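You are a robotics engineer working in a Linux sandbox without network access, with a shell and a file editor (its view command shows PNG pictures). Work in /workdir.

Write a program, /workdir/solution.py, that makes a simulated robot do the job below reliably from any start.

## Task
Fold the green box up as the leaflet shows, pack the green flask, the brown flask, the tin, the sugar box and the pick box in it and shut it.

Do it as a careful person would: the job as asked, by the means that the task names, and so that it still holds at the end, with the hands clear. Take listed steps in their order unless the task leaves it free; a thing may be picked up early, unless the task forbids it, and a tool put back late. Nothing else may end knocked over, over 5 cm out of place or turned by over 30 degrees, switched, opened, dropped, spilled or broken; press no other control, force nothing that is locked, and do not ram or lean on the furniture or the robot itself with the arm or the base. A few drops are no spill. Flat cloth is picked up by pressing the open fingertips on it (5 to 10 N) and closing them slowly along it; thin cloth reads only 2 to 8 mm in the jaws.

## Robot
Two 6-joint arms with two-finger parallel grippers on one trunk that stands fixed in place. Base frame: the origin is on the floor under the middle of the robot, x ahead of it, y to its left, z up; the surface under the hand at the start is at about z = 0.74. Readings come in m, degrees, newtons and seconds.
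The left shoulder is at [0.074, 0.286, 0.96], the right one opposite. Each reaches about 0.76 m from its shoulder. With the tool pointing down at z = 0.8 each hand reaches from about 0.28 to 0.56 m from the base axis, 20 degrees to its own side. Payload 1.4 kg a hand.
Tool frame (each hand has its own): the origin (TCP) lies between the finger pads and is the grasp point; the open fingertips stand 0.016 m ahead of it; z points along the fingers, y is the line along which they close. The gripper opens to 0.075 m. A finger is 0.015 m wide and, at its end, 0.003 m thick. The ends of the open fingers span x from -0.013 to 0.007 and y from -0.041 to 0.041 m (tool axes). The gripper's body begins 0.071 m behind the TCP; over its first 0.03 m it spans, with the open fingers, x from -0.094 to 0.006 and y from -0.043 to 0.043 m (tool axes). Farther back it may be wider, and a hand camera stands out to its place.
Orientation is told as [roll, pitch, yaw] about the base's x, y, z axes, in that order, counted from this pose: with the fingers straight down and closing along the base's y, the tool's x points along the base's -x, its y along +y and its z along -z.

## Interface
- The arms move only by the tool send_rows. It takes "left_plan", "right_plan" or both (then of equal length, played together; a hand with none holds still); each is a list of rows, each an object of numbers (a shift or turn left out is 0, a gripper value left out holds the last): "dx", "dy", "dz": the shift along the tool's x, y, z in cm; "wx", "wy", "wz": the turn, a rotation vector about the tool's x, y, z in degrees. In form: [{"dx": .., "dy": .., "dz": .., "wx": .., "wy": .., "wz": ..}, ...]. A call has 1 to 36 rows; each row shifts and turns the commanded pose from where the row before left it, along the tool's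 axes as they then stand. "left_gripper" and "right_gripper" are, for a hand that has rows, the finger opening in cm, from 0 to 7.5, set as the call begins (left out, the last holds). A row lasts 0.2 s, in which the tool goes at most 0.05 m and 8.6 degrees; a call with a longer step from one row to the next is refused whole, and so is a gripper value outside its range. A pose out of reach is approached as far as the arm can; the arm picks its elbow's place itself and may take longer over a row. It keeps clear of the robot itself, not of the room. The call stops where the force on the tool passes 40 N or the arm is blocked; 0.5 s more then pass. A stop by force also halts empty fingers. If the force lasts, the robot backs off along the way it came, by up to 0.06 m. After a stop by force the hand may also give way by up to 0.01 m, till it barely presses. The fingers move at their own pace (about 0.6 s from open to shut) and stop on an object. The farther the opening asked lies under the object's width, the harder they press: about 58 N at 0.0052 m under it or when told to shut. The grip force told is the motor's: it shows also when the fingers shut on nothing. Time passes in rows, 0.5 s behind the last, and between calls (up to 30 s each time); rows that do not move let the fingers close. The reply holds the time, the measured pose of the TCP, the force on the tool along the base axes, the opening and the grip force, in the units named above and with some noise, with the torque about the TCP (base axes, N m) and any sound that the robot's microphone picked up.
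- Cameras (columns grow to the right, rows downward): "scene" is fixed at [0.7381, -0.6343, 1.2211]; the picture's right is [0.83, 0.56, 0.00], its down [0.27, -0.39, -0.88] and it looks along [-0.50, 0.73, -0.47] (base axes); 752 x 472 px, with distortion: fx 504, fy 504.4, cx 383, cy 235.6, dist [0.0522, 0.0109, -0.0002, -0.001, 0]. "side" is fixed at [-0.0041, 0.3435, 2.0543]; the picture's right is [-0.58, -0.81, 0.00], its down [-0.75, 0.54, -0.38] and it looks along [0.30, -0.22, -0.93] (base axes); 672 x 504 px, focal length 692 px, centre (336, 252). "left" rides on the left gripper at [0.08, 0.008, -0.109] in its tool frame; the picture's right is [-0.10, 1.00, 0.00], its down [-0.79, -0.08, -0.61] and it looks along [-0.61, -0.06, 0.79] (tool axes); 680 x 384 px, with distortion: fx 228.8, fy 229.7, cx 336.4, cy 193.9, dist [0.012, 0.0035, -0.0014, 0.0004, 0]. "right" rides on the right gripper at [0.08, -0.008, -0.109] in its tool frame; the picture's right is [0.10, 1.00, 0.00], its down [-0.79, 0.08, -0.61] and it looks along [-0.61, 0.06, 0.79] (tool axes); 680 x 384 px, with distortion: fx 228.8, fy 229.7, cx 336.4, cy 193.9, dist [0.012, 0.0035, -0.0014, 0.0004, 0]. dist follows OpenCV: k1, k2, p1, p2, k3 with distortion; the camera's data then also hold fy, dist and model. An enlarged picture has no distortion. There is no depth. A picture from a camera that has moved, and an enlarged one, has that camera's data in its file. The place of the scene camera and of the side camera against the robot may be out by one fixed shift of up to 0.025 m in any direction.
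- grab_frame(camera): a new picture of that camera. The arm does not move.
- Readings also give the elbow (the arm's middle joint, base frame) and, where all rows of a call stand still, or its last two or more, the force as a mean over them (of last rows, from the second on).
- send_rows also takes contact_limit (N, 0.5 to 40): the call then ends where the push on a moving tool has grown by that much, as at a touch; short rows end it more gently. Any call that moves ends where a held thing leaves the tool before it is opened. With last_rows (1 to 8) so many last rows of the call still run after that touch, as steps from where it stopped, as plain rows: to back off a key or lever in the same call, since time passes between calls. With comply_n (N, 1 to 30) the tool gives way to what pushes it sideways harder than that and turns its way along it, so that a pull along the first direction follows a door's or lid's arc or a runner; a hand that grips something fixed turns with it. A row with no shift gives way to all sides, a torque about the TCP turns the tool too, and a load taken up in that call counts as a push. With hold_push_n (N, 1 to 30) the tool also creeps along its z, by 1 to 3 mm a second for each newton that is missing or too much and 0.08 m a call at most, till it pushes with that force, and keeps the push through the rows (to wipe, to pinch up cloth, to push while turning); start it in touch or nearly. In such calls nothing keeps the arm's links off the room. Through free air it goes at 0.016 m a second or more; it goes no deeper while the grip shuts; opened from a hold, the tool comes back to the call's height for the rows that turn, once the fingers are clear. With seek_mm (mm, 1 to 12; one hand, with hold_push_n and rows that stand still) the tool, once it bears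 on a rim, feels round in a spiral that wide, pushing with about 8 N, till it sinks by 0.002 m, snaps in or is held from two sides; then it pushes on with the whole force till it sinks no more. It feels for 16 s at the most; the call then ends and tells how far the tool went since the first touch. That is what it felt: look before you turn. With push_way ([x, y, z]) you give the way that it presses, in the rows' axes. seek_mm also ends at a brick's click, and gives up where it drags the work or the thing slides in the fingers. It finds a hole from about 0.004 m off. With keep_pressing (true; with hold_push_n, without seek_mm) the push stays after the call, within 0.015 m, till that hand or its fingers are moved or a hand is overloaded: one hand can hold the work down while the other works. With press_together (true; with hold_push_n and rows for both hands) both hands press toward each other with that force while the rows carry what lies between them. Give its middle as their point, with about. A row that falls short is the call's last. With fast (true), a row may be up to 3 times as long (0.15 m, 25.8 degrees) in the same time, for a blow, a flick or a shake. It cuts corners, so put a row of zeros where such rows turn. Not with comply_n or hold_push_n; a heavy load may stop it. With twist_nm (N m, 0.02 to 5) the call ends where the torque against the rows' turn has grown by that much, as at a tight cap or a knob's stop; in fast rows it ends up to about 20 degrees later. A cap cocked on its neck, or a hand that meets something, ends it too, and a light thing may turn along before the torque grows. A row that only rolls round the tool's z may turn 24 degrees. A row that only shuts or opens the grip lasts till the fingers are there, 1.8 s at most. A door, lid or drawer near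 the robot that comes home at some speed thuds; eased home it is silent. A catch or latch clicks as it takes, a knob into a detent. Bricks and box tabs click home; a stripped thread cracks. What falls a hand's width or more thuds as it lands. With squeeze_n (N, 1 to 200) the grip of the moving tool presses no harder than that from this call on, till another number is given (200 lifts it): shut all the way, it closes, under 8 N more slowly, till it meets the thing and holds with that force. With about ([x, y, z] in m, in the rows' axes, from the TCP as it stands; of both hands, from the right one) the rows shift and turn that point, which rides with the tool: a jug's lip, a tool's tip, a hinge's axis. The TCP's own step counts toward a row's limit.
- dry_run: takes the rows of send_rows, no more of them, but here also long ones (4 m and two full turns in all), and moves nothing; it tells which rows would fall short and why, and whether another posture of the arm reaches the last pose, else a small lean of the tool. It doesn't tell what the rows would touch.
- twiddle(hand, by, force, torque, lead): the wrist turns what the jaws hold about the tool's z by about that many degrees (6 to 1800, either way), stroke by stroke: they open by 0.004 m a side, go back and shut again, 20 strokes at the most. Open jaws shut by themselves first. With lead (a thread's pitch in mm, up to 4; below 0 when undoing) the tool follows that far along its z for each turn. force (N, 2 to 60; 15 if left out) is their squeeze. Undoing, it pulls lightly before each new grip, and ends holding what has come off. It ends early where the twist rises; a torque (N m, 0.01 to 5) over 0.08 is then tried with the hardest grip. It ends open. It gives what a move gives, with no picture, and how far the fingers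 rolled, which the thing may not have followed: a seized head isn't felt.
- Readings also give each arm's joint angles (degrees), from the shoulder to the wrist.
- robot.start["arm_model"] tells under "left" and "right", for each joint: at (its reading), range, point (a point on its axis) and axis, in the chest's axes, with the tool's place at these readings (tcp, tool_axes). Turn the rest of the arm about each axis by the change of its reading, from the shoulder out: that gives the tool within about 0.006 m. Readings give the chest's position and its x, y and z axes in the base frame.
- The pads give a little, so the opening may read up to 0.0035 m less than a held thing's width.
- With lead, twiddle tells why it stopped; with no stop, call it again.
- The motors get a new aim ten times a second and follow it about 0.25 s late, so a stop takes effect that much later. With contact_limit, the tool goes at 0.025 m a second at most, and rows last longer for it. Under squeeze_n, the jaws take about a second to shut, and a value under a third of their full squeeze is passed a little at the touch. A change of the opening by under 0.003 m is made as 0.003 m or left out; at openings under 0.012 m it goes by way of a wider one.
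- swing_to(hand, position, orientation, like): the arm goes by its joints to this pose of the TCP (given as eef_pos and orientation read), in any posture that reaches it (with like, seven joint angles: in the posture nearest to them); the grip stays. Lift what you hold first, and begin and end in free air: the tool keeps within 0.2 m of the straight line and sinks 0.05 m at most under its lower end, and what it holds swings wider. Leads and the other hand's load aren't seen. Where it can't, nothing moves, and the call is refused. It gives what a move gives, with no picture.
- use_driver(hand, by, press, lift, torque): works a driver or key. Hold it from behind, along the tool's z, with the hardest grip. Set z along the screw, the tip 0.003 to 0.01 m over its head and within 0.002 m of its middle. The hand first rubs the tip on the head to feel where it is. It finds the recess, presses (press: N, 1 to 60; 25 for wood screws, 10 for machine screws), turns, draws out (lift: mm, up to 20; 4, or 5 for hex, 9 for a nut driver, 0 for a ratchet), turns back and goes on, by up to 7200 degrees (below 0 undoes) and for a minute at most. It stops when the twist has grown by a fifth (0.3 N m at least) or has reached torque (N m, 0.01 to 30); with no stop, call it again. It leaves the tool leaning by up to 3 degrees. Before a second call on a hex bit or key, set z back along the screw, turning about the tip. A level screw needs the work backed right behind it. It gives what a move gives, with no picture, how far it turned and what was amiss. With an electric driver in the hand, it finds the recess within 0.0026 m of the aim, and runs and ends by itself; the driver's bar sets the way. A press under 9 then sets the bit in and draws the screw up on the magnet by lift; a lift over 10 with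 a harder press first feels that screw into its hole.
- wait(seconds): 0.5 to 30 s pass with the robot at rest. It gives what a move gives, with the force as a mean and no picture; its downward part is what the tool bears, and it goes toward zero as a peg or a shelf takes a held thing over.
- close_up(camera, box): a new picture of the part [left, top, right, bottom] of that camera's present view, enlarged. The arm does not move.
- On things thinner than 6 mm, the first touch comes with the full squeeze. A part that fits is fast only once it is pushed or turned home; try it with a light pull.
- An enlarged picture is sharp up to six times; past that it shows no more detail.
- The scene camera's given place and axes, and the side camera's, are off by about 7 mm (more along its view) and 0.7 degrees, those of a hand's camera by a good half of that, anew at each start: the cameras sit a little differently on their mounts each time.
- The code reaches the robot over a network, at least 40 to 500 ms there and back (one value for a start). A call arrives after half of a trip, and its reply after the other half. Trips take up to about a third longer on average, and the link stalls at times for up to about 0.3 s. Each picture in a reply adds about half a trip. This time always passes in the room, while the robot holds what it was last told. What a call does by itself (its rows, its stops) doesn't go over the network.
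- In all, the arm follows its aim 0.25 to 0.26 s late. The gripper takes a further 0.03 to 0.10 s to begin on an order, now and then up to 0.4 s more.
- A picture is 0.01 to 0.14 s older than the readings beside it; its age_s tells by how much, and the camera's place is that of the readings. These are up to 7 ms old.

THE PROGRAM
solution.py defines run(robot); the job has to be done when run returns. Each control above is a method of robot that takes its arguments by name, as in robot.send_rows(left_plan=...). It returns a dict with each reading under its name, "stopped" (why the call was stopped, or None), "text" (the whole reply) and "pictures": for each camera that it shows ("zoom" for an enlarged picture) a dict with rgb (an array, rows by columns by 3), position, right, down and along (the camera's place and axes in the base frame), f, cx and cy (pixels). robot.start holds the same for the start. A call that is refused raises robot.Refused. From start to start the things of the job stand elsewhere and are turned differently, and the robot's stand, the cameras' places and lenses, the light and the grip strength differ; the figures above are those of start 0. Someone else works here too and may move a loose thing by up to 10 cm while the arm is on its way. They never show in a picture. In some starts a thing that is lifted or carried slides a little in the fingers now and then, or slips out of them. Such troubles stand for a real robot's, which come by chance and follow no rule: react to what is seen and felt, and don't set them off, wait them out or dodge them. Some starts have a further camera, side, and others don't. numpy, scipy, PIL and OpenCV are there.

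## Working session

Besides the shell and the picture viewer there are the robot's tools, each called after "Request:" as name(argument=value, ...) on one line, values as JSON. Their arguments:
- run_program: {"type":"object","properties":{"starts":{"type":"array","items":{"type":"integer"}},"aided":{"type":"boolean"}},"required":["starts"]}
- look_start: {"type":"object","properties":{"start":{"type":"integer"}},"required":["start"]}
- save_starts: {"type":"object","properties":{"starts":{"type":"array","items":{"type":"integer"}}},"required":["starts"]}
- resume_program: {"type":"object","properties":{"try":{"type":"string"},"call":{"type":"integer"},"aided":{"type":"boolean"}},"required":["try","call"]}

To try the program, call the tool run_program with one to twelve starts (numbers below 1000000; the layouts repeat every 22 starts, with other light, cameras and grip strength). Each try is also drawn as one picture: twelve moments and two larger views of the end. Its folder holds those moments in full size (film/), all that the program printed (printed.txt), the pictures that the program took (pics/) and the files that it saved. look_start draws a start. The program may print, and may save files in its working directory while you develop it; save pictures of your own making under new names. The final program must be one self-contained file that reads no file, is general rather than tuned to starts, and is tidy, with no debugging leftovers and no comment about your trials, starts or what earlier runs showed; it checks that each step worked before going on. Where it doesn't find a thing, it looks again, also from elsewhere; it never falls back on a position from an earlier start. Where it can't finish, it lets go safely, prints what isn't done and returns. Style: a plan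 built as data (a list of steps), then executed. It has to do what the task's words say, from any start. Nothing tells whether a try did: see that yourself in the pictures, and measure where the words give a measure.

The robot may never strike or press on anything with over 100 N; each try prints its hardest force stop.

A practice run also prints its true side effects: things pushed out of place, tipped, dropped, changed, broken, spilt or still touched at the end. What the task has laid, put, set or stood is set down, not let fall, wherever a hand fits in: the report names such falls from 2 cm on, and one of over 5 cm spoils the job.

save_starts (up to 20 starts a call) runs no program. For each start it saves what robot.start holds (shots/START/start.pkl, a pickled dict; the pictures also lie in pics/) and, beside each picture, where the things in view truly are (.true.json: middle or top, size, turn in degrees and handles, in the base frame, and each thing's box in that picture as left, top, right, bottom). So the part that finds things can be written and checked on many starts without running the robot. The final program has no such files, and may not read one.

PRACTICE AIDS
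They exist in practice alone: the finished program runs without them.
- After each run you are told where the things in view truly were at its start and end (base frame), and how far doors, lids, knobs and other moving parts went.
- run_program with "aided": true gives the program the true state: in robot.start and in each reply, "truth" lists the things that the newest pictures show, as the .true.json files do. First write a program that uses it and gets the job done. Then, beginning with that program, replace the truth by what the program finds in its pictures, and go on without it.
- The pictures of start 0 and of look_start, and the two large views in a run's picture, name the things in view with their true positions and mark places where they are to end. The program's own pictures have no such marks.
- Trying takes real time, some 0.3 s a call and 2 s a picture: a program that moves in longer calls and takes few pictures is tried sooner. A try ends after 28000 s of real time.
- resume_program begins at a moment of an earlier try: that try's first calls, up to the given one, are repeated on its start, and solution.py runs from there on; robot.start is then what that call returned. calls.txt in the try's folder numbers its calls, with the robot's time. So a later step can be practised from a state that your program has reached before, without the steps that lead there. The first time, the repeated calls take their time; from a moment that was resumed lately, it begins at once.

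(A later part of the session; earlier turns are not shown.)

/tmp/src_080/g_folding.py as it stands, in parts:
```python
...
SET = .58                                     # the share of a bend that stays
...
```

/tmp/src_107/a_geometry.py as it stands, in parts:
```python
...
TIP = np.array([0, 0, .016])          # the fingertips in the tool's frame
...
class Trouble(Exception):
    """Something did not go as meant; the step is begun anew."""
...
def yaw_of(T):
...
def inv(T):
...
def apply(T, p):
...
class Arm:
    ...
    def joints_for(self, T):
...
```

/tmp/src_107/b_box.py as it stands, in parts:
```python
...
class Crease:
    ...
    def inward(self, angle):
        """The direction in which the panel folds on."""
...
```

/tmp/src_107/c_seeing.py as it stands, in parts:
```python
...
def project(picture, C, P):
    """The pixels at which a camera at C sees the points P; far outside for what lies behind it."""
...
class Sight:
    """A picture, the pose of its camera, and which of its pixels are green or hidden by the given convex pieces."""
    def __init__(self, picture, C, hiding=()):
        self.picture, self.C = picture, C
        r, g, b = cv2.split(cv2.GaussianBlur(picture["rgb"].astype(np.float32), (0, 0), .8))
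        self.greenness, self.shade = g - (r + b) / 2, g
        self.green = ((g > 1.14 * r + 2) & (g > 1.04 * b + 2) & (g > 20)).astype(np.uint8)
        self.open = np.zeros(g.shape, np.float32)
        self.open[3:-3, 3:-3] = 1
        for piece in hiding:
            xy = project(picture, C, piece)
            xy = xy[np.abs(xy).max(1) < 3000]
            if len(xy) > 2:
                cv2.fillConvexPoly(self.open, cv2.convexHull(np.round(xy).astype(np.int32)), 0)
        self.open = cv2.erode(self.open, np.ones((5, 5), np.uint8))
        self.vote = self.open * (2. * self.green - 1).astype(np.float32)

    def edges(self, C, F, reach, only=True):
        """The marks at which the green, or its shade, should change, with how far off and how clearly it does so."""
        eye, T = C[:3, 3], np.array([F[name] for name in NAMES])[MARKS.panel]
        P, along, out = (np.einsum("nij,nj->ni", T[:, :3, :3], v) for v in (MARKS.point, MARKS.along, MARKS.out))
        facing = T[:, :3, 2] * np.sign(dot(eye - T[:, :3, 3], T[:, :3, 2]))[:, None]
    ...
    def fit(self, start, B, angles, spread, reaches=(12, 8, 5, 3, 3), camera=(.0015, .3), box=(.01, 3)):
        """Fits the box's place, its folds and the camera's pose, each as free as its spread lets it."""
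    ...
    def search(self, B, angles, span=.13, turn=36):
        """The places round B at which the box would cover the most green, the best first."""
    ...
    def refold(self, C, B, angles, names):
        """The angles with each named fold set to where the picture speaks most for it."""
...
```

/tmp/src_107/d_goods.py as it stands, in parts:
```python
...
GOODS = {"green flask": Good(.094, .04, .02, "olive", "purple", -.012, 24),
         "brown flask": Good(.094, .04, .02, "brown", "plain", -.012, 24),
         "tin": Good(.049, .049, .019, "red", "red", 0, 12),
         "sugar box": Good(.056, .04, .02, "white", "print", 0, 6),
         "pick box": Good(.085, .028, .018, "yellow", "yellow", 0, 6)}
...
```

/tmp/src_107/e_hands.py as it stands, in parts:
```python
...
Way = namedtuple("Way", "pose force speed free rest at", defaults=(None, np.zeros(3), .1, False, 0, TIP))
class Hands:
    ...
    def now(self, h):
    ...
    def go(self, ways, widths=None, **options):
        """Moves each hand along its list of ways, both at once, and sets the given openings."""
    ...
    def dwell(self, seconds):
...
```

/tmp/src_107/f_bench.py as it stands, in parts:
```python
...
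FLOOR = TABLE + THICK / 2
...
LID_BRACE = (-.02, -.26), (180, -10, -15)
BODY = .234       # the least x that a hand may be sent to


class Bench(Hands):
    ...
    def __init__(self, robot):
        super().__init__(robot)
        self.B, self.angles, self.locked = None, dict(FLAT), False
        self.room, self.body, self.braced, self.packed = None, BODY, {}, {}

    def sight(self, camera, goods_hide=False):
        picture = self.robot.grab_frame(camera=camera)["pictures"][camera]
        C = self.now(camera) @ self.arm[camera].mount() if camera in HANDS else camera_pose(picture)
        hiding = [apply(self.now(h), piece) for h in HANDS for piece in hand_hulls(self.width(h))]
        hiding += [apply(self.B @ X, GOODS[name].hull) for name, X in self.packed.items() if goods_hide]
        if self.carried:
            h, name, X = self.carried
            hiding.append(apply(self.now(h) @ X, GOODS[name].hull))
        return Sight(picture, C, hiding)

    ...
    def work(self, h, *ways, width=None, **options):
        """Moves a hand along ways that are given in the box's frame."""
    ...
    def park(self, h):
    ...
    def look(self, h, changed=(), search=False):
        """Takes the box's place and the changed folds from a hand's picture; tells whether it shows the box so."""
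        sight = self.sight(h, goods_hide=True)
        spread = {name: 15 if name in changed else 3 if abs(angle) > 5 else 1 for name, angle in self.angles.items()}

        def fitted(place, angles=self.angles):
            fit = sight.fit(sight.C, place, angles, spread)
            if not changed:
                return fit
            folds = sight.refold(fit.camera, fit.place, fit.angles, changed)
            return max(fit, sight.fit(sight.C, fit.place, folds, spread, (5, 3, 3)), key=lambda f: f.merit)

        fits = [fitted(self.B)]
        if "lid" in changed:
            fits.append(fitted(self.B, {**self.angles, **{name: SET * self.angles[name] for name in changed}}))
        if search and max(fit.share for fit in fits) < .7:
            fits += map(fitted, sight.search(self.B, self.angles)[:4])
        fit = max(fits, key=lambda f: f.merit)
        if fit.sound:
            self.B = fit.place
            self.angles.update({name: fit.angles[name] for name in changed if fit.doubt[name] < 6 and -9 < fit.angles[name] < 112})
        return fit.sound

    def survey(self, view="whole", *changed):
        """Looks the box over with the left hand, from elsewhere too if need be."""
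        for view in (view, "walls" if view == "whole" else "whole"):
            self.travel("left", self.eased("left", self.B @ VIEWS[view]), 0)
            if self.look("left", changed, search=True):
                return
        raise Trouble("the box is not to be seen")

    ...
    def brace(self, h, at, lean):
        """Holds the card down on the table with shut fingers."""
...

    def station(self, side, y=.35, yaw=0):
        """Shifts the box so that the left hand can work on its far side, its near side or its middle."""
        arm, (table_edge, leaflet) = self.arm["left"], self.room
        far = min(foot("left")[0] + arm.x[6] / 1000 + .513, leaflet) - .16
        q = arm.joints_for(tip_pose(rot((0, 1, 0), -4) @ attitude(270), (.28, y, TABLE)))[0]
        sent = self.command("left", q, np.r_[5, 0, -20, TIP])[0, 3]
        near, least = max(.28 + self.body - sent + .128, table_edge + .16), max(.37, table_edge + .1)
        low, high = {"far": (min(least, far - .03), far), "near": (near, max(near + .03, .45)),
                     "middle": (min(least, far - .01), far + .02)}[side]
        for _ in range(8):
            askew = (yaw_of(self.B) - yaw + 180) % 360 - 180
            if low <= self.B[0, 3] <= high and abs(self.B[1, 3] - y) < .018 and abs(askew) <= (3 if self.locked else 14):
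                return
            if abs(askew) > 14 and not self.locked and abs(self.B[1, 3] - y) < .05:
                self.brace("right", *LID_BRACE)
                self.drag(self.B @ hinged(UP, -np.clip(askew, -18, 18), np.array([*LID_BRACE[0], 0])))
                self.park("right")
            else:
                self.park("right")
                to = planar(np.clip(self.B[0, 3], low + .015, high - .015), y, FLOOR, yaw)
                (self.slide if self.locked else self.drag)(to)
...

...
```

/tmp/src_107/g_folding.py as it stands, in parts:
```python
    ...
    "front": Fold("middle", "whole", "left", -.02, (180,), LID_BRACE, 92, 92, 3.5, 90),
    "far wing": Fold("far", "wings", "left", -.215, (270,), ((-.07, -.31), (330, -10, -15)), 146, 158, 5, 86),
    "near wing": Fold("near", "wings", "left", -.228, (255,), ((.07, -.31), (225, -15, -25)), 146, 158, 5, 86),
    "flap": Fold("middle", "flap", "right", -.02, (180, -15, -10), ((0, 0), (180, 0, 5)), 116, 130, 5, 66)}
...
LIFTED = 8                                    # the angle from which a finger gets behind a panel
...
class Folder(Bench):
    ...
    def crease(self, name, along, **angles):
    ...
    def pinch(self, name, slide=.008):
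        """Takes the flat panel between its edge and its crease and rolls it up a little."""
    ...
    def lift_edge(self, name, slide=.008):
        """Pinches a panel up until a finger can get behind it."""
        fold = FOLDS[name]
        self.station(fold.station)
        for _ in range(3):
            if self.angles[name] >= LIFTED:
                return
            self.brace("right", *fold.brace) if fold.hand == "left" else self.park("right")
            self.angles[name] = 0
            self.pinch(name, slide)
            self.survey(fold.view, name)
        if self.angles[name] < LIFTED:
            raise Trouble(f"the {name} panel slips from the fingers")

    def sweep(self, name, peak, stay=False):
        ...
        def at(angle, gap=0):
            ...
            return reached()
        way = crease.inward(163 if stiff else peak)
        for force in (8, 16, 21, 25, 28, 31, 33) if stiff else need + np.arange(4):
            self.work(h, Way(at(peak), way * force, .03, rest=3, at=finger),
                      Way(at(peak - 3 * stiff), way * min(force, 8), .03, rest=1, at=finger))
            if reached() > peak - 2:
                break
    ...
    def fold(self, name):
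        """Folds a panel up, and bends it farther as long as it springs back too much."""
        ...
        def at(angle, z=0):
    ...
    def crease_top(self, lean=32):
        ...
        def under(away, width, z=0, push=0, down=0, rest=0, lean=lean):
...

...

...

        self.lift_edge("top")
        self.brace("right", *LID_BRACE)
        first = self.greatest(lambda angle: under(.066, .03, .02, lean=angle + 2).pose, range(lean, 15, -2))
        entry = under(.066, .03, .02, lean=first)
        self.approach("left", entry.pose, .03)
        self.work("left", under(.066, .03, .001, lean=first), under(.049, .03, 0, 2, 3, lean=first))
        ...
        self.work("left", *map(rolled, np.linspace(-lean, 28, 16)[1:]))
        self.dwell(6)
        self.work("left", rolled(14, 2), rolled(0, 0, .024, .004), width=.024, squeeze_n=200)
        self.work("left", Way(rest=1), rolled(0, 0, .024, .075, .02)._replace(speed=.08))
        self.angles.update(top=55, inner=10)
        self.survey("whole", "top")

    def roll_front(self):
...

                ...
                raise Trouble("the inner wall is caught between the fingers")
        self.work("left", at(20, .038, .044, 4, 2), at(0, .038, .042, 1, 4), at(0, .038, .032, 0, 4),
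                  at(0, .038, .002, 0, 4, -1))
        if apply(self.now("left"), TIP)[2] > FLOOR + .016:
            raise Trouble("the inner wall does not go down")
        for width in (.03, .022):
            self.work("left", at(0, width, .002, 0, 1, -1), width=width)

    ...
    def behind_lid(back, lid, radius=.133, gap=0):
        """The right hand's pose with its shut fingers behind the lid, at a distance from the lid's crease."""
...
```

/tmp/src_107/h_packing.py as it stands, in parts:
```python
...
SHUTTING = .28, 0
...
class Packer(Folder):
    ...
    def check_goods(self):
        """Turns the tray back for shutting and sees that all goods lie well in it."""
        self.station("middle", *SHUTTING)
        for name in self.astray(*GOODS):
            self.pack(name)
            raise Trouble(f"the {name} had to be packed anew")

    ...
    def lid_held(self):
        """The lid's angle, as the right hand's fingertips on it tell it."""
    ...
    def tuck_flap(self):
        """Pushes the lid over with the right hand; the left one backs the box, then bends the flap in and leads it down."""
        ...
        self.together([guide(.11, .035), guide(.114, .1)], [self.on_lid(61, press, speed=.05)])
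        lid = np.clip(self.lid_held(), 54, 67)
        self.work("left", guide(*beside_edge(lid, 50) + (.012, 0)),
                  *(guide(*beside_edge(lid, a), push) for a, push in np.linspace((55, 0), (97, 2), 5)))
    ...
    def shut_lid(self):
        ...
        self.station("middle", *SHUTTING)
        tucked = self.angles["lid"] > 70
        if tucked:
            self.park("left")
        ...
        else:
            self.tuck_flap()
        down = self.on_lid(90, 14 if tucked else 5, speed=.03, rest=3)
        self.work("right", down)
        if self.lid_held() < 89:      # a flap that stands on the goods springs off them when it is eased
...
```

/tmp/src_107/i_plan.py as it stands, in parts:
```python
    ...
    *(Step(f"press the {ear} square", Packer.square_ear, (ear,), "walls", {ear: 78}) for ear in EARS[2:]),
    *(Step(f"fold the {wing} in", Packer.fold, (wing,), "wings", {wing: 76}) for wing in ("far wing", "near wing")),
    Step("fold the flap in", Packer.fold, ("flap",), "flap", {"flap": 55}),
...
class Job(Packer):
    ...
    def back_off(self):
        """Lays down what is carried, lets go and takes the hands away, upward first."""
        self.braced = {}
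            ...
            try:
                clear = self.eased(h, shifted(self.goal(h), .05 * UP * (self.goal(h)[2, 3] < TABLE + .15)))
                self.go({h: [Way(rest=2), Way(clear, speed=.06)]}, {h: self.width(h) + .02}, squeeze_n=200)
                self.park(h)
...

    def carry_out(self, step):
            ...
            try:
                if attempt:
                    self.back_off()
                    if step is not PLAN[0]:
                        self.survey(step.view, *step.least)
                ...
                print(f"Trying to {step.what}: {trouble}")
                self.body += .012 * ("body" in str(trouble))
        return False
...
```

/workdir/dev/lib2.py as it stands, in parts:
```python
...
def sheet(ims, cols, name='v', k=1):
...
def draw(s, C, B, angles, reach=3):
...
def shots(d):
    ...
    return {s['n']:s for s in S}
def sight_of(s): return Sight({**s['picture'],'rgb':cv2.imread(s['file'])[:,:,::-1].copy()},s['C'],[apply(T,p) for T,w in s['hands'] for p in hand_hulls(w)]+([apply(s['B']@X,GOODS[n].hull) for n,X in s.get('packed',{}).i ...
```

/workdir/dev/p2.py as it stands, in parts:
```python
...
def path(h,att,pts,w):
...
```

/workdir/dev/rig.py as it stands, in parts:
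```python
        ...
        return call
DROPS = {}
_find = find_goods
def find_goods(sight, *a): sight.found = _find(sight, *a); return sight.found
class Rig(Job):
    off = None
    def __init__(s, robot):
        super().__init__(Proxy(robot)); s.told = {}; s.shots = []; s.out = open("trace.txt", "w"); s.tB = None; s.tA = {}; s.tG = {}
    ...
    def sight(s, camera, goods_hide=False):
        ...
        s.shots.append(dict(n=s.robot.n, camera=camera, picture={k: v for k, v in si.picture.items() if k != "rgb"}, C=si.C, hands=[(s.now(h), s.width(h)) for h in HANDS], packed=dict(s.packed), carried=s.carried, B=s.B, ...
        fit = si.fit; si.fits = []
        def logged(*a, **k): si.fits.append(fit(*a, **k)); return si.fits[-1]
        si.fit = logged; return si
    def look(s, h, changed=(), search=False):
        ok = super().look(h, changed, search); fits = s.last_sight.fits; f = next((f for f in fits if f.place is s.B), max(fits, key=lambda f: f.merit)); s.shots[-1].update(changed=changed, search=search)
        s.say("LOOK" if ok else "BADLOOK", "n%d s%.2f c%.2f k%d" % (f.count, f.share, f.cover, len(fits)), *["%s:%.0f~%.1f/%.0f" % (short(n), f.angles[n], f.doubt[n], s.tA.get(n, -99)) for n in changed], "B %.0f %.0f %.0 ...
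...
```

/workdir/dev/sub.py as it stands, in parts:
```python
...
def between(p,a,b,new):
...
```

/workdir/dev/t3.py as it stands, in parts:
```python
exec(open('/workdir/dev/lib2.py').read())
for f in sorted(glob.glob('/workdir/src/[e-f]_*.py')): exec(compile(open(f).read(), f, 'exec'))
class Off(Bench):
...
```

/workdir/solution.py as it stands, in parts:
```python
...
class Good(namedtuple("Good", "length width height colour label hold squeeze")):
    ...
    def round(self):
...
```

```bash
cd /workdir && cat dev/sub.py && python - <<'E'
import re
def sub(f,a,b):
    p='/workdir/src/'+f; s=open(p).read(); assert s.count(a)==1,(f,a,s.count(a)); open(p,'w').write(s.replace(a,b))
# wings
sub('g_folding.py','((-.07, -.31), (330, -10, -15)), 146, 158, 5, 86)','((-.07, -.31), (330, -10, -15)), 150, 160, 5, 90)')
sub('g_folding.py','((.07, -.31), (225, -15, -25)), 146, 158, 5, 86)','((.07, -.31), (225, -15, -25)), 150, 160, 5, 90)')
sub('g_folding.py','''        way = crease.inward(163 if stiff else peak)
        for force in (8, 16, 21, 25, 28, 31, 33) if stiff else need + np.arange(4):
            self.work(h, Way(at(peak), way * force, .03, rest=3, at=finger),
                      Way(at(peak - 3 * stiff), way * min(force, 8), .03, rest=1, at=finger))
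''','''        way = crease.inward(163 if stiff else peak)
        for force in (8, 16, 21, 25, 28, 31, 33) if stiff else need + np.arange(9 if "wing" in name else 4):
            self.work(h, Way(at(peak), way * force, .03, rest=3, at=finger),
                      Way(at(peak - 3 * stiff), way * (8 if stiff else force), .03, rest=1, at=finger))
''')
sub('i_plan.py','{wing: 76}','{wing: 82}')
# near margin, leeway, slack
sub('f_bench.py','self.room, self.body, self.braced, self.packed = None, BODY, {}, {}','self.room, self.braced, self.packed = None, {}, {}\n        self.leeway, self.slack = 0, SLACK')
sub('f_bench.py','BODY = .234       # the least x that a hand may be sent to\n','BODY = .234       # the least x that a hand may be sent to\nSLACK = 14        # how far askew the blank may lie\n')
sub('f_bench.py','def station(self, side, y=.35, yaw=0):','def station(self, side, y=.35, yaw=0, slack=None):')
sub('f_bench.py','''        near, least = max(.28 + self.body - sent + .128, table_edge + .16), max(.37, table_edge + .1)
''','''        near = max(.28 + BODY - sent + .128, table_edge + .18) + min(self.leeway, .036)
        least, slack = max(.37, table_edge + .1), 3 if self.locked else slack or self.slack
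''')
sub('f_bench.py','abs(askew) <= (3 if self.locked else 14):','abs(askew) <= slack:')
sub('f_bench.py','if abs(askew) > 14 and not self.locked','if abs(askew) > slack and not self.locked')
sub('g_folding.py','''        self.station(fold.station)
        for _ in range(3):
            if self.angles[name] >= LIFTED:
                return
            self.brace("right", *fold.brace) if fold.hand == "left" else self.park("right")
            self.angles[name] = 0
            self.pinch(name, slide)
            self.survey(fold.view, name)
        if self.angles[name] < LIFTED:
''','''        for attempt in range(3):
            if attempt and self.angles[name] < LIFTED and fold.station == "near":
                self.leeway += .012      # the outer finger may have missed the table
            self.station(fold.station)
            if self.angles[name] >= LIFTED:
                return
            self.brace("right", *fold.brace) if fold.hand == "left" else self.park("right")
            self.angles[name] = 0
            self.pinch(name, slide)
            self.survey(fold.view, name)
        if self.angles[name] < LIFTED:
''')
sub('g_folding.py','''        self.lift_edge("top")
        self.brace("right", *LID_BRACE)
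''','''        self.lift_edge("top")
        if self.arm["left"].joints_for(self.B @ under(.019, .03, .032).pose)[1] < 0:
            self.station("far", yaw=7, slack=5)
        self.brace("right", *LID_BRACE)
''')
sub('g_folding.py','''        self.work("left", at(20, .038, .044, 4, 2), at(0, .038, .042, 1, 4), at(0, .038, .032, 0, 4),
                  at(0, .038, .002, 0, 4, -1))
        if apply(self.now("left"), TIP)[2] > FLOOR + .016:
            raise Trouble("the inner wall does not go down")
''','''        ways = at(20, .038, .044, 4, 2), at(0, .038, .042, 1, 4), at(0, .038, .032, 0, 4)
        for z in (.016, .002):
            self.work("left", *ways, at(0, .038, z, 0, 4, -1))
            ways = ()
            if apply(self.now("left"), TIP)[2] > FLOOR + z + .016:
                raise Trouble("the inner wall does not go down")
''')
sub('i_plan.py','''            try:
                clear = self.eased''','''            try:
                self.go({h: [Way(self.now(h))]})
                clear = self.eased''')
sub('i_plan.py','"""Lays down what is carried, lets go and takes the hands away, upward first."""','"""Lays down what is carried, stops pressing, lets go and takes the hands away, upward first."""')
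sub('i_plan.py','''            try:
                if attempt:
''','''            self.slack = SLACK if attempt < 2 else SLACK / 2
            try:
                if attempt:
''')
sub('i_plan.py','self.body += .012 * ("body" in str(trouble))','self.leeway += .012 * ("body" in str(trouble))')
# look with both hypotheses
sub('f_bench.py','''        def fitted(place, angles=self.angles):
''','''        def fitted(place, angles):
''')
sub('f_bench.py','''        fits = [fitted(self.B)]
        if "lid" in changed:
            fits.append(fitted(self.B, {**self.angles, **{name: SET * self.angles[name] for name in changed}}))
        if search and max(fit.share for fit in fits) < .7:
            fits += map(fitted, sight.search(self.B, self.angles)[:4])
''','''        guesses = [self.angles] + [{**self.angles, **SPRUNG}] * ("lid" in changed)
        fits = [fitted(self.B, angles) for angles in guesses]
        if search and max(fit.share for fit in fits) < .7:
            fits += [fitted(place, angles) for angles in guesses for place in sight.search(self.B, angles)[:4]]
''')
sub('f_bench.py','BODY = .234 ','SPRUNG = {"back": 45, "lid": 20, "flap": 74}       # a lid that has sprung open\nBODY = .234 ')
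E
grep -n "self.body\|\.body" src/*.py dev/rig.py; sed -n 1,30p dev/t3.py
```

```text
def sub(p,a,b):
    p='/workdir/'+p; s=open(p).read(); assert a in s,(p,a); open(p,'w').write(s.replace(a,b,1))
def between(p,a,b,new):
    p='/workdir/'+p; s=open(p).read(); i=s.index(a); j=s.index(b,i) if b else len(s); open(p,'w').write(s[:i]+new+s[j:])
exec(open('/workdir/dev/lib2.py').read())
for f in sorted(glob.glob('/workdir/src/[e-f]_*.py')): exec(compile(open(f).read(), f, 'exec'))
class Off(Bench):
    def __init__(s,shot): s.B,s.angles,s.si=shot['B'],dict(shot['angles']),sight_of(shot)
    def sight(s,h,goods_hide=False): return s.si
def one(r):
    E=[];out=[];A={}
    for n,s in shots(r).items():
        if 'changed' not in s or s['tB'] is None: continue
        o=Off(s); ok=o.look(s['camera'],s['changed'],s['search']); D=inv(o.B)@s['tB']; e=np.r_[D[:2,3]*1000,yaw_of(D)]
        for k in s['changed']: A.setdefault(k.replace('far','').replace('near','').strip() or 'side',[]).append(o.angles[k]-s['tA'].get(k,0))
        da={k:round(o.angles[k]-s['tA'].get(k,0)) for k in s['changed'] if abs(o.angles[k]-s['tA'].get(k,0))>7}
        if ok: E.append(e)
        if not ok or np.abs(e-np.median(E[-9:] or [e],0)).max()>6: out.append('%s:%d%s %s'%(r[1:3]+r[9:],n,'' if ok else ' BAD',np.round(e).astype(int)))
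        if da: out.append('%s:%d %s'%(r[1:3]+r[9:],n,da))
    return E,out,A
if __name__=='__main__':
    from multiprocessing import Pool
    runs=[os.path.basename(d) for a in sys.argv[1:] for d in sorted(glob.glob('/workdir/runs/'+a+'*'))]
    R=Pool(2).map(one,runs); E=np.array([e for r in R for e in r[0]]); print(len(E),'mean',E.mean(0).round(1),'rms',np.sqrt((E**2).mean(0)).round(2))
    for k in sorted({k for r in R for k in r[2]}): a=np.array([x for r in R for x in r[2].get(k,[])]); print('%s %.1f+-%.1f'%(k,a.mean(),a.std()),end='; ')
    print(); print(*[o for r in R for o in r[1]],sep=' | ')
```

```bash
cd /workdir && export OMP_NUM_THREADS=1 && python - <<'E'
exec(open('dev/sub.py').read())
between('src/g_folding.py','        for attempt in range(3):\n            if attempt and self','        if self.angles[name] < LIFTED:\n            raise','''        self.station(fold.station)
        for _ in range(3):
            if self.angles[name] >= LIFTED:
                return
            self.brace("right", *fold.brace) if fold.hand == "left" else self.park("right")
            self.angles[name] = 0
            self.pinch(name, slide)
            self.survey(fold.view, name)
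            if self.angles[name] < LIFTED and fold.station == "near":      # the outer finger may have missed the table
                self.leeway += .012
                self.station("near")
''')
sub('src/f_bench.py','SPRUNG = {"back": 45, "lid": 20, "flap": 74}       # a lid that has sprung open\n','SPRUNG, SHUT = {"back": 45, "lid": 20, "flap": 74}, {"back": 86, "lid": 88, "flap": 88}      # the lid, open and shut\n')
sub('src/f_bench.py','''[{**self.angles, **SPRUNG}] * ("lid" in changed)''','''[{**self.angles, **lid} for lid in (SPRUNG, SHUT) if "lid" in changed]''')
sub('src/f_bench.py','if search and max(fit.share for fit in fits) < .7:','if search and max(fit.share for fit in fits) < (.85 if "lid" in changed else .7):')
sub('src/h_packing.py','''        self.station("middle", *SHUTTING)
        tucked = self.angles["lid"] > 70
''','''        tucked = self.angles["lid"] > 70
''')
sub('src/h_packing.py','''        else:
            self.tuck_flap()
''','''        else:
            self.station("middle", *SHUTTING)
            self.tuck_flap()
''')
sub('src/h_packing.py','''        self.dwell(6)
        self.work("right", Way(), Way(self.behind_lid(90, 90, .09, .06)))
        self.angles.update(back=89, lid=91, flap=88)
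''','''        if self.lid_held() < 80:
            raise Trouble("the lid does not go down")
        self.dwell(6)
        self.work("right", Way(), Way(self.behind_lid(90, 90, .09, .06)))
        self.angles.update(SHUT)      # a little short of what the picture has to show
''')
sub('src/h_packing.py','''        lid = np.clip(self.lid_held(), 54, 67)
''','''        if self.lid_held() < 53:
            raise Trouble("a wing stands on the side wall")
        lid = min(self.lid_held(), 67)
''')
E
cat > /tmp/t_lid.py <<'E'
exec(open('/workdir/dev/lib2.py').read())
for f in sorted(glob.glob('/workdir/src/[e-f]_*.py')): exec(compile(open(f).read(), f, 'exec'))
class Off(Bench):
    def __init__(s,shot): s.B,s.angles,s.si=shot['B'],dict(shot['angles']),sight_of(shot)
    def sight(s,h,goods_hide=False): return s.si
def one(r):
    out=[]
    try: S=shots(r)
    except Exception as e: return ['%s skip'%r]
    for n,s in S.items():
        if 'lid' not in s.get('changed',()) or s['tB'] is None: continue
        o=Off(s)
        if o.angles['lid']>70: o.angles.update(SHUT)
        t=time.process_time(); ok=o.look(s['camera'],s['changed'],s['search']); D=inv(o.B)@s['tB']; e=np.r_[D[:2,3]*1000,yaw_of(D)]
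        out.append('%s:%d%s %s %.0f/%.0f(%.0f/%.0f) %.0fs'%(r[1:3]+'_'+r[9:],n,'' if ok else ' BAD',np.round(e).astype(int) if np.abs(e).max()>6 else '',o.angles['back'],o.angles['lid'],s['tA']['back'],s['tA']['lid'],time.process_time()-t))
        if len(out)>3: break
    return out
if __name__=='__main__':
    from multiprocessing import Pool
    runs=[os.path.basename(d) for a in sys.argv[1:] for d in sorted(glob.glob('/workdir/runs/'+a+'*'))]
    print(*[o for r in Pool(2).map(one,runs) for o in r],sep=' | ')
E
python /tmp/t_lid.py 109 100 103 104 105 106
```

```text
09_1000:382  43/8(42/8) 1s | 09_1000:627  87/94(88/94) 1s | 09_1014:387  42/12(43/10) 1s | 09_1014:588  87/81(88/92) 1s | 09_1017:348  39/11(42/6) 1s | 09_1017:560  87/82(88/95) 1s | 09_1019:505  44/8(43/8) 1s | 09_1019:733 [-10   5   0] 93/90(88/92) 1s | 09_1021:455  42/9(43/7) 1s | 09_1021:657 BAD [ 15  79 -13] 86/88(46/20) 5s | 09_1021:665 BAD [-47 144   1] 96/12(46/20) 5s | 09_1021:667 BAD [-47 144   1] 96/12(46/20) 5s | 00_22:362  42/10(43/8) 1s | 00_22:559  86/93(88/92) 1s | 00_23:447  43/8(42/7) 1s | 00_23:647  56/47(51/51) 5s | 00_23:655  58/44(51/51) 5s | 00_23:678  49/88(51/52) 1s | 00_24:378  43/9(43/8) 1s | 00_24:564  86/94(88/93) 1s | 00_26:404  41/12(43/9) 1s | 00_26:594  87/82(88/92) 1s | 00_28:456  43/8(43/8) 1s | 00_28:665  86/94(88/94) 1s | 00_30:413  40/11(43/8) 1s | 00_30:610  87/111(88/92) 1s | 00_33:420  43/7(42/7) 1s | 00_33:631  87/92(88/94) 1s | 00_35:414  38/15(43/9) 1s | 00_35:621  52/50(51/50) 5s | 00_35:629  54/48(51/50) 1s | 00_35:649  86/89(87/88) 1s | 00_37:437  41/11(43/8) 1s | 00_37:655  88/92(88/92) 1s | 00_40:428  37/16(43/8) 1s | 00_40:633  86/82(87/82) 1s | 00_40:640  87/82(87/82) 1s | 00_40:650  86/93(88/92) 1s | 00_41:422  42/10(43/9) 1s | 00_41:628  87/83(89/93)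 1s | 00_43:417  41/12(42/7) 5s | 00_43:606  85/94(88/92) 1s | 03_41:631  86/83(88/93) 1s | 04_24:565  86/93(88/93) 1s | 05_40:634  87/92(88/92) 1s | 06_26:595  87/92(88/92) 1s
```

```bash
cd /workdir && export OMP_NUM_THREADS=1 && grep -n "goods_hide\|\.sight(" src/*.py dev/*.py | cut -c1-140; grep -n "sight\.\(open\|vote\|green\|picture\|C\)" src/d_goods.py | cut -c1-160; python - <<'E'
exec(open('dev/sub.py').read())
sub('src/c_seeing.py','''        self.open = np.zeros(g.shape, np.float32)
        self.open[3:-3, 3:-3] = 1
        for piece in hiding:
            xy = project(picture, C, piece)
            xy = xy[np.abs(xy).max(1) < 3000]
            if len(xy) > 2:
                cv2.fillConvexPoly(self.open, cv2.convexHull(np.round(xy).astype(np.int32)), 0)
        self.open = cv2.erode(self.open, np.ones((5, 5), np.uint8))
        self.vote = self.open * (2. * self.green - 1).astype(np.float32)
''','''        self.open = np.zeros(g.shape, np.float32)
        self.open[3:-3, 3:-3] = 1
        for piece in hiding:
            xy = project(picture, C, piece)
            xy = xy[np.abs(xy).max(1) < 3000]
            if len(xy) > 2:
                cv2.fillConvexPoly(self.open, cv2.convexHull(np.round(xy).astype(np.int32)), 0)
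        self.open = cv2.erode(self.open, np.ones((5, 5), np.uint8))
        self.vote = self.open * (2. * self.green - 1).astype(np.float32)

    def without(self, pieces):
        """The same sight with more of it hidden."""
        return type(self)(self.picture, self.C, [*self.hiding, *pieces]) if pieces else self
''')
sub('src/c_seeing.py','self.picture, self.C = picture, C\n','self.picture, self.C, self.hiding = picture, C, hiding\n')
sub('src/f_bench.py','def sight(self, camera, goods_hide=False):','def sight(self, camera):')
sub('src/f_bench.py','''        hiding += [apply(self.B @ X, GOODS[name].hull) for name, X in self.packed.items() if goods_hide]
''','')
between('src/f_bench.py','        sight = self.sight(h, goods_hide=True)','    def survey','''        whole = self.sight(h)
        spread = {name: 15 if name in changed else 3 if abs(angle) > 5 else 1 for name, angle in self.angles.items()}

        def fitted(place, angles):
            sight = whole.without([apply(place @ X, GOODS[name].hull) for name, X in self.packed.items()])
            fit = sight.fit(sight.C, place, angles, spread)
            if not changed:
                return fit
            folds = sight.refold(fit.camera, fit.place, fit.angles, changed)
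            return max(fit, sight.fit(sight.C, fit.place, folds, spread, (5, 3, 3)), key=lambda f: f.merit)

        guesses = [self.angles] + [{**self.angles, **lid} for lid in (SPRUNG, SHUT) if "lid" in changed]
        fits = [fitted(self.B, angles) for angles in guesses]
        if search and max(fit.share for fit in fits) < .7:
            fits += [fitted(place, angles) for angles in guesses for place in whole.search(self.B, angles)[:4]]
        fit = max(fits, key=lambda f: f.merit)
        shown = {name: fit.angles[name] for name in changed if fit.doubt[name] < 6 and -9 < fit.angles[name] < 112}
        if not fit.sound or "lid" in changed and "lid" not in shown:
            return False
        self.B = fit.place
        self.angles.update(shown)
        return True

''')
sub('src/f_bench.py','{"back": 86, "lid": 88, "flap": 88}','{"back": 89, "lid": 91, "flap": 88}')
sub('src/h_packing.py','self.angles.update(SHUT)      # a little short of what the picture has to show','self.angles.update(SHUT)')
s=open('dev/lib2.py').read()
s=s.replace("([apply(s['B']@X,GOODS[n].hull) for n,X in s.get('packed',{}).items()]+(","((")
open('dev/lib2.py','w').write(s)
for f in ('dev/t3.py','/tmp/t_lid.py'):
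    s=open(f).read().replace("s.B,s.angles,s.si=shot['B'],dict(shot['angles']),sight_of(shot)","s.B,s.angles,s.si,s.packed=shot['B'],dict(shot['angles']),sight_of(shot),shot.get('packed',{})"); open(f,'w').write(s)
E
python /tmp/t_lid.py 109 100 103 104 105 106
```

```text
src/f_bench.py:29:    def sight(self, camera, goods_hide=False):
src/f_bench.py:33:        hiding += [apply(self.B @ X, GOODS[name].hull) for name, X in self.packed.items() if goods_hide]
src/f_bench.py:70:        sight = self.sight(h, goods_hide=True)
src/f_bench.py:124:                sight = self.sight(camera)
src/f_bench.py:133:        sight = self.sight(h)
src/h_packing.py:43:        found = {name: X for name, (X, _) in find_goods(self.sight(camera), near, span, self.B, wanted).items()}
dev/rig.py:50:    def sight(s, camera, goods_hide=False):
dev/rig.py:51:        si = super().sight(camera, goods_hide); s.truth_text = s.truth(); s.last_sight = si
dev/t3.py:5:    def sight(s,h,goods_hide=False): return s.si
54:    rgb = cv2.GaussianBlur(sight.picture["rgb"].astype(np.float32), (0, 0), .6) + 1
55:    grey = sample(rgb * sight.open[..., None], project(sight.picture, sight.C, grid(40) * [3, 6, 0] + [.42, 0, TABLE]))
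106:    colours, eye, found = colour_maps(sight), sight.C[:3, 3], {}
108:    middle, top = ({name: sample(image * sight.open, xy) for name, image in {**colours, "any": 1}.items()}
109:                   for xy in (project(sight.picture, sight.C, cells + z * UP) for z in (.01, .018)))
09_1000:382  43/8(42/8) 1s | 09_1000:627  87/94(88/94) 1s | 09_1014:387  42/12(43/10) 1s | 09_1014:588  87/81(88/92) 1s | 09_1017:348  39/11(42/6) 1s | 09_1017:560  87/82(88/95) 1s | 09_1019:505  44/8(43/8) 1s | 09_1019:733 [-10   5   0] 93/90(88/92) 1s | 09_1021:455  42/9(43/7) 1s | 09_1021:657  46/20(46/20) 5s | 09_1021:665 [-11  -1   0] 42/24(46/20) 5s | 09_1021:667 BAD [-47 144   1] 96/12(46/20) 5s | 00_22:362  42/10(43/8) 1s | 00_22:559  85/93(88/92) 1s | 00_23:447  43/8(42/7) 1s | 00_23:647  55/47(51/51) 1s | 00_23:655  58/44(51/51) 1s | 00_23:678 BAD [11 13 -5] 89/91(51/52) 1s | 00_24:378  43/9(43/8) 1s | 00_24:564  86/94(88/93) 1s | 00_26:404  41/12(43/9) 1s | 00_26:594  87/82(88/92) 1s | 00_28:456  43/8(43/8) 1s | 00_28:665  86/94(88/94) 1s | 00_30:413  40/11(43/8) 1s | 00_30:610  87/111(88/92) 1s | 00_33:420  43/7(42/7) 1s | 00_33:631  87/92(88/94) 1s | 00_35:414  38/15(43/9) 1s | 00_35:621  58/43(51/50) 1s | 00_35:629  54/48(51/50) 1s | 00_35:649  87/89(87/88) 1s | 00_37:437  41/11(43/8) 1s | 00_37:655  87/90(88/92) 1s | 00_40:428  37/16(43/8) 1s | 00_40:633  86/82(87/82) 1s | 00_40:640  87/82(87/82) 1s | 00_40:650  86/93(88/92) 1s | 00_41:422  42/10(43/9) 1s | 00_41:628  87/83(89/93) 1s | 00_43:417  41/12(42/7) 1s | 00_43:606  85/94(88/92) 1s | 03_41:631  86/83(88/93) 1s | 04_24:565  86/93(88/93) 1s | 05_40:634  87/92(88/92) 1s | 06_26:595  87/92(88/92) 1s
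```

```bash
cd /workdir && export OMP_NUM_THREADS=1 && cat > /tmp/t_lid2.py <<'E'
exec(open('/workdir/dev/lib2.py').read())
ims=[]
for r,n in (('109_start1014',588),('100_start40',633)):
    s=shots(r)[n]; whole=sight_of(s); print(r,s['tA']['lid'],s['tA']['flap'])
    for hide in (1,0):
      si=whole.without([apply(s['B']@X,GOODS[k].hull) for k,X in s['packed'].items()] if hide else [])
      for back,lid,flap in ((89,91,88),(87,82,88),(87,82,74)):
        A={**s['angles'],'back':back,'lid':lid,'flap':flap}; spread={k:15 if k in('back','lid') else 3 if abs(a)>5 else 1 for k,a in A.items()}
        f=si.fit(si.C,s['B'],A,spread,(5,3,3)); print(hide,'%.0f/%.0f/%.0f n%d s%.2f c%.2f m%.0f'%(f.angles['back'],f.angles['lid'],f.angles['flap'],f.count,f.share,f.cover,f.merit))
        if hide: ims.append(draw(si,f.camera,f.place,f.angles)[20:240,250:480])
sheet(ims,3,k=2)
E
python /tmp/t_lid2.py
```

```text
109_start1014 91.8 88.0
1 86/93/88 n250 s0.93 c0.86 m253
1 86/102/88 n260 s0.93 c0.86 m260
1 86/83/73 n257 s0.90 c0.84 m252
0 86/93/88 n250 s0.93 c0.87 m339
0 86/102/88 n257 s0.92 c0.87 m343
0 86/83/73 n256 s0.90 c0.86 m337
100_start40 82.2 92.8
1 86/92/88 n229 s0.87 c0.78 m216
1 87/82/88 n237 s0.93 c0.80 m230
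1 87/82/73 n273 s0.93 c0.80 m254
0 86/92/88 n232 s0.88 c0.80 m288
0 87/82/88 n240 s0.93 c0.81 m303
0 87/82/73 n279 s0.94 c0.81 m330
```

View /workdir/pics/v.png

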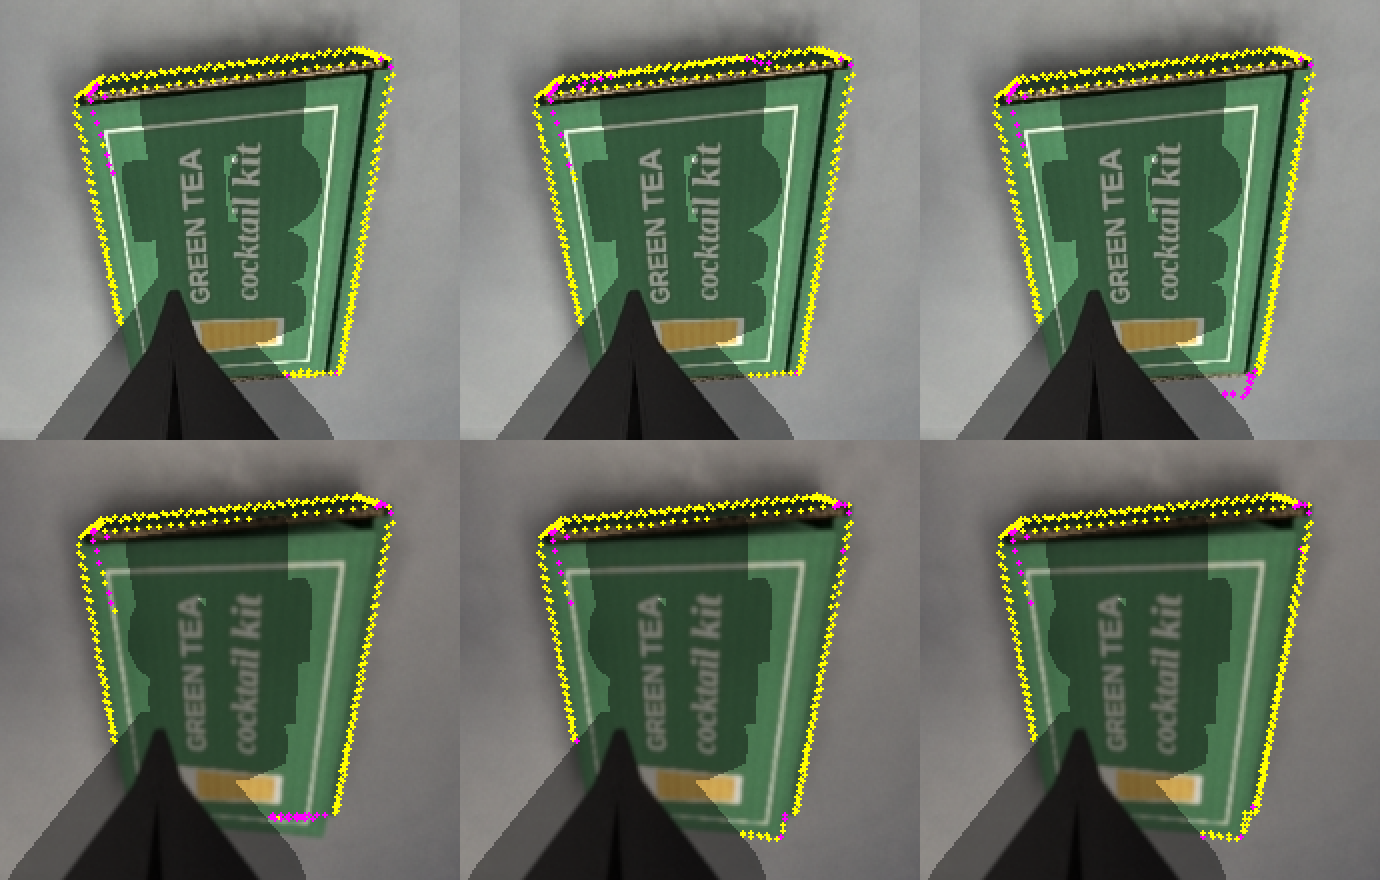

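```bash
cd /workdir && export OMP_NUM_THREADS=1 && python - <<'E'
exec(open('dev/sub.py').read())
sub('src/f_bench.py','{"back": 45, "lid": 20, "flap": 74}, {"back": 89, "lid": 91, "flap": 88}','{"back": 45, "lid": 20}, {"back": 89, "lid": 91}')
sub('src/h_packing.py','self.angles.update(SHUT)','self.angles.update(SHUT, flap=88)')
sub('src/h_packing.py','if self.lid_held() < 80:','if self.lid_held() < 87:')
sub('dev/rig.py','def sight(s, camera, goods_hide=False):\n        si = super().sight(camera, goods_hide)','def sight(s, camera):\n        si = super().sight(camera)')
sub('dev/rig.py','''        fit = si.fit; si.fits = []
        def logged(*a, **k): si.fits.append(fit(*a, **k)); return si.fits[-1]
        si.fit = logged; return si''','''        del FITS[:]; return si''')
sub('dev/rig.py','fits = s.last_sight.fits;','fits = FITS;')
sub('dev/rig.py','DROPS = {}\n','DROPS = {}\nFITS = []\n_fit = Sight.fit\ndef _logged(*a, **k): FITS.append(_fit(*a, **k)); return FITS[-1]\nSight.fit = _logged\n')
E
python /tmp/t_lid.py 109 100 103 104 105 106 | tr '|' '\n' | grep -v '(4[23]/[0-9]*)' | tr '\n' '|'; sed -n '/def tuck_flap/,$p' src/h_packing.py
```

```text
 09_1000:627  87/80(88/94) 1s | 09_1014:588  86/93(88/92) 1s | 09_1017:560  87/93(88/95) 1s | 09_1019:733 [-10  -4   0] 83/100(88/92) 1s | 09_1021:657  46/19(46/20) 5s | 09_1021:665  47/17(46/20) 5s | 09_1021:667 BAD [-47 144   1] 96/12(46/20) 5s | 00_22:559  85/93(88/92) 1s | 00_23:647  55/47(51/51) 1s | 00_23:655  58/44(51/51) 1s | 00_23:678 BAD [11 13 -5] 89/91(51/52) 1s | 00_24:564  86/94(88/93) 1s | 00_26:594  86/93(88/92) 1s | 00_28:665  87/94(88/94) 1s | 00_30:610  87/112(88/92) 1s | 00_33:631  87/92(88/94) 1s | 00_35:621  57/44(51/50) 1s | 00_35:629  54/48(51/50) 1s | 00_35:649  87/89(87/88) 1s | 00_37:655  87/90(88/92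) 1s | 00_40:633  86/82(87/82) 1s | 00_40:640  88/81(87/82) 1s | 00_40:650  86/93(88/92) 1s | 00_41:628  87/94(89/93) 1s | 00_43:606  85/95(88/92) 1s | 03_41:631  86/94(88/93) 1s | 04_24:565  86/93(88/93) 1s | 05_40:634  87/92(88/92) 1s | 06_26:595  87/92(88/92) 1s|    def tuck_flap(self):
        """Pushes the lid over with the right hand; the left one backs the box, then bends the flap in and leads it down."""
        def guide(v, z, push=0, rest=0):
            return Way(tip_pose(attitude(180, 0, 30), (0, v, z)), np.array([0, -push, 0]), .06, rest=rest)

        def beside_edge(lid, flap):
            F = frames(np.eye(4), {"back": 90, "lid": lid, "flap": flap})["flap"]
            return apply(F, PANELS["flap"].at - (0, .044, 0))[1:] + (.0025, -.008)

        back, lid = self.angles["back"], self.angles["lid"]
        radius, press = (.133, 2.5) if lid < 25 else (.05, 1)
        self.approach("left", guide(.103, .065).pose, 0)
        self.work("left", guide(.098, .03), guide(.087, .025))
        self.travel("right", self.B @ self.behind_lid(back, lid, radius, .025), 0)
        self.angles.update(back=50, lid=45)
        self.work("right", *(Way(self.behind_lid(a, lid, radius), speed=.08) for a in np.linspace(back, 88, 4)),
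                  *(self.on_lid(a, 0, r) for a, r in np.linspace((lid, radius), (max(lid, 52), .09), 5)[1:]))
        self.together([guide(.11, .035), guide(.114, .1)], [self.on_lid(61, press, speed=.05)])
        if self.lid_held() < 53:
            raise Trouble("a wing stands on the side wall")
        lid = min(self.lid_held(), 67)
        self.work("left", guide(*beside_edge(lid, 50) + (.012, 0)),
                  *(guide(*beside_edge(lid, a), push) for a, push in np.linspace((55, 0), (97, 2), 5)))
        v, z = .064, beside_edge(lid, 106)[1]
        for push in (2.2, 3.5, 5, 7):
            self.together([guide(v, z, push, 2)], [self.on_lid(61, press, push=push / 2)])
            if apply(inv(self.B) @ self.now("left"), TIP)[1] < v + .002:
                break
        self.together([guide(v, height, push) for height in np.linspace(z, .055, 5)[1:]],
                      [self.on_lid(a, 4, push=push / 2) for a in np.linspace(63, 76, 7)[1:]])
        for press in (6, 8, 10, 12, 15, 18):      # till the flap's edge slides off the finger, behind the front wall
            self.work("right", self.on_lid(78, press, speed=.03, rest=2, push=push / 2))
            if self.lid_held() > 78:
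                break
        self.together([guide(.088, .066), guide(.11, .12)], [self.on_lid(80, 4)])

    def shut_lid(self):
        """Tucks the flap in and presses the lid down: lightly at first, since a flap that has stayed outside would bend."""
        tucked = self.angles["lid"] > 70
        if tucked:
            self.park("left")
            self.travel("right", self.B @ self.behind_lid(self.angles["back"], self.angles["lid"], .09, .02), 0)
            self.work("right", Way(self.behind_lid(self.angles["back"], 88, .09), -8 * UP, .04))
        else:
            self.station("middle", *SHUTTING)
            self.tuck_flap()
        down = self.on_lid(90, 14 if tucked else 5, speed=.03, rest=3)
        self.work("right", down)
        if self.lid_held() < 89:      # a flap that stands on the goods springs off them when it is eased
            self.work("right", self.on_lid(79, 1, speed=.03, rest=4), down)
        if self.lid_held() < 87:
            raise Trouble("the lid does not go down")
        self.dwell(6)
        self.work("right", Way(), Way(self.behind_lid(90, 90, .09, .06)))
        self.angles.update(SHUT, flap=88)
        self.park("right")
        self.dwell(5)
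        self.survey("whole", "back", "lid")
        if self.angles["back"] + self.angles["lid"] < 176:
            raise Trouble("the lid is not down")
```

```bash
cd /workdir && export OMP_NUM_THREADS=1 && python - <<'E'
exec(open('dev/sub.py').read())
between('src/f_bench.py','SPRUNG, SHUT =','BODY = ','LIDS = (45, 20), (51, 50), (89, 91)      # the angles of the back wall and the lid: open, sprung back and shut\n')
between('src/f_bench.py','        def fitted(place, angles):','        shown = ','''        def fitted(place, angles):
            sight = whole.without([apply(place @ X, GOODS[name].hull) for name, X in self.packed.items()])
            fit = sight.fit(sight.C, place, angles, spread)
            yield fit
            if changed:
                yield sight.fit(sight.C, fit.place, sight.refold(fit.camera, fit.place, fit.angles, changed), spread, (5, 3, 3))

        guesses = [self.angles] + [{**self.angles, "back": back, "lid": lid} for back, lid in LIDS if "lid" in changed]
        fits = [fit for angles in guesses for fit in fitted(self.B, angles)]
        if search and max(fits, key=lambda f: f.merit).share < .7:
            fits += [fit for angles in guesses for place in whole.search(self.B, angles)[:4] for fit in fitted(place, angles)]
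        fit = max(fits, key=lambda f: (f.angles["back"] + f.angles["lid"] < 186, f.merit))
''')
sub('src/h_packing.py','self.angles.update(SHUT, flap=88)','self.angles.update(back=89, lid=91, flap=88)')
E
python /tmp/t_lid.py 109 100 103 104 105 106 | tr '|' '\n' | sed 's/ [0-9]*s *$//' | tr '\n' '|'; echo; python dev/t3.py 109 2>&1 | cut -c1-1200
```

```text
396 mean [-0.2 -1.2 -0. ] rms [2.02 2.3  0.52]
back 8.3+-19.4; back ear 1.1+-1.6; flap 0.1+-1.0; front -1.4+-3.0; front ear 4.2+-2.5; lid -2.1+-5.9; side -0.4+-1.2; top 7.2+-3.2; wing 0.6+-1.0; 
091000:122 {'top': 9} | 091000:627 {'lid': -15} | 091014:118 {'top': 9} | 091014:130 {'far front ear': 7} | 091014:200 {'top': 8} | 091016:104 [ 1 -7  0] | 091016:118 {'top': 10} | 091016:179 {'top': 9} | 091016:195 {'top': 8} | 091016:212 {'top': 13} | 091016:226 {'top': 8} | 091019:218 [-8 -1  0] | 091019:733 [-10  -4   0] | 091019:733 {'lid': 8} | 091021:101 [1 9 0] | 091021:114 [2 9 0] | 091021:157 {'top': 15} | 091021:168 {'far front ear': 8} | 091021:235 {'top': 8} | 091021:667 BAD [-47 144   1] | 091021:667 {'back': 50, 'lid': -8} | 091021:677 BAD [-47 144   1] | 091021:677 {'back': 50, 'lid': -8} | 091021:685 {'back': -7, 'lid': 8} | 091021:687 BAD [-47 144   1] | 091021:687 {'back': 50, 'lid': -8} | 091021:697 BAD [-47 144   1] | 091021:697 {'back': 50, 'lid': -8}multiprocessing.pool.RemoteTraceback: 
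"""
Traceback (most recent call last):
  File "/tmp/t_lid.py", line 13, in one
    if o.angles['lid']>70: o.angles.update(SHUT)
                                           ^^^^
NameError: name 'SHUT' is not defined
"""

The above exception was the direct cause of the following exception:

Traceback (most recent call last):
  File "/tmp/t_lid.py", line 21, in <module>
    print(*[o for r in Pool(2).map(one,runs) for o in r],sep=' | ')
                       ~~~~~~~~~~~^^^^^^^^^^
NameError: name 'SHUT' is not defined
```

```bash
cd /workdir && export OMP_NUM_THREADS=1 && python - <<'E'
s=open('/tmp/t_lid.py').read()
s=s.replace("o.angles.update(SHUT)","o.angles.update(back=89,lid=91)\n        if s['tA']['lid']<30 and r!='109_start1021': continue\n        del FITS[:]")
s=s.replace("class Off","FITS=[]\n_fit=Sight.fit\ndef _l(*a,**k): FITS.append(_fit(*a,**k)); return FITS[-1]\nSight.fit=_l\nclass Off")
s=s.replace("time.process_time()-t))","0)[:-3]+' m%.0f/%.0f'%tuple(max([f.merit for f in FITS if lo<f.angles['back']+f.angles['lid']<hi] or [0]) for lo,hi in ((176,186),(0,176))))")
open('/tmp/t_lid.py','w').write(s)
E
python /tmp/t_lid.py 109 100 103 104 105 106
```

```text
multiprocessing.pool.RemoteTraceback: 
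"""
Traceback (most recent call last):
  File "/tmp/t_lid.py", line 21, in one
    out.append('%s:%d%s %s %.0f/%.0f(%.0f/%.0f) %.0fs'%(r[1:3]+'_'+r[9:],n,'' if ok else ' BAD',np.round(e).astype(int) if np.abs(e).max()>6 else '',o.angles['back'],o.angles['lid'],s['tA']['back'],s['tA']['lid'],0)[:-3]+' m%.0f/%.0f'%tuple(max([f.merit for f in FITS if lo<f.angles['back']+f.angles['lid']<hi] or [0]) for lo,hi in ((176,186),(0,176))))
               ~~~~~~~~~~~~~~~~~~~~~~~~~~~~~~~~~~~~~~~^~~~~~~~~~~~~~~~~~~~~~~~~~~~~~~~~~~~~~~~~~~~~~~~~~~~~~~~~~~~~~~~~~~~~~~~~~~~~~~~~~~~~~~~~~~~~~~~~~~~~~~~~~~~~~~~~~~~~~~~~~~~~~~~~~~~~~~~~~~~~~~~~~~~~~~~~~~~~~~~~~~~~~
TypeError: not enough arguments for format string
"""

The above exception was the direct cause of the following exception:

Traceback (most recent call last):
  File "/tmp/t_lid.py", line 27, in <module>
    print(*[o for r in Pool(2).map(one,runs) for o in r],sep=' | ')
                       ~~~~~~~~~~~^^^^^^^^^^
TypeError: not enough arguments for format string
```

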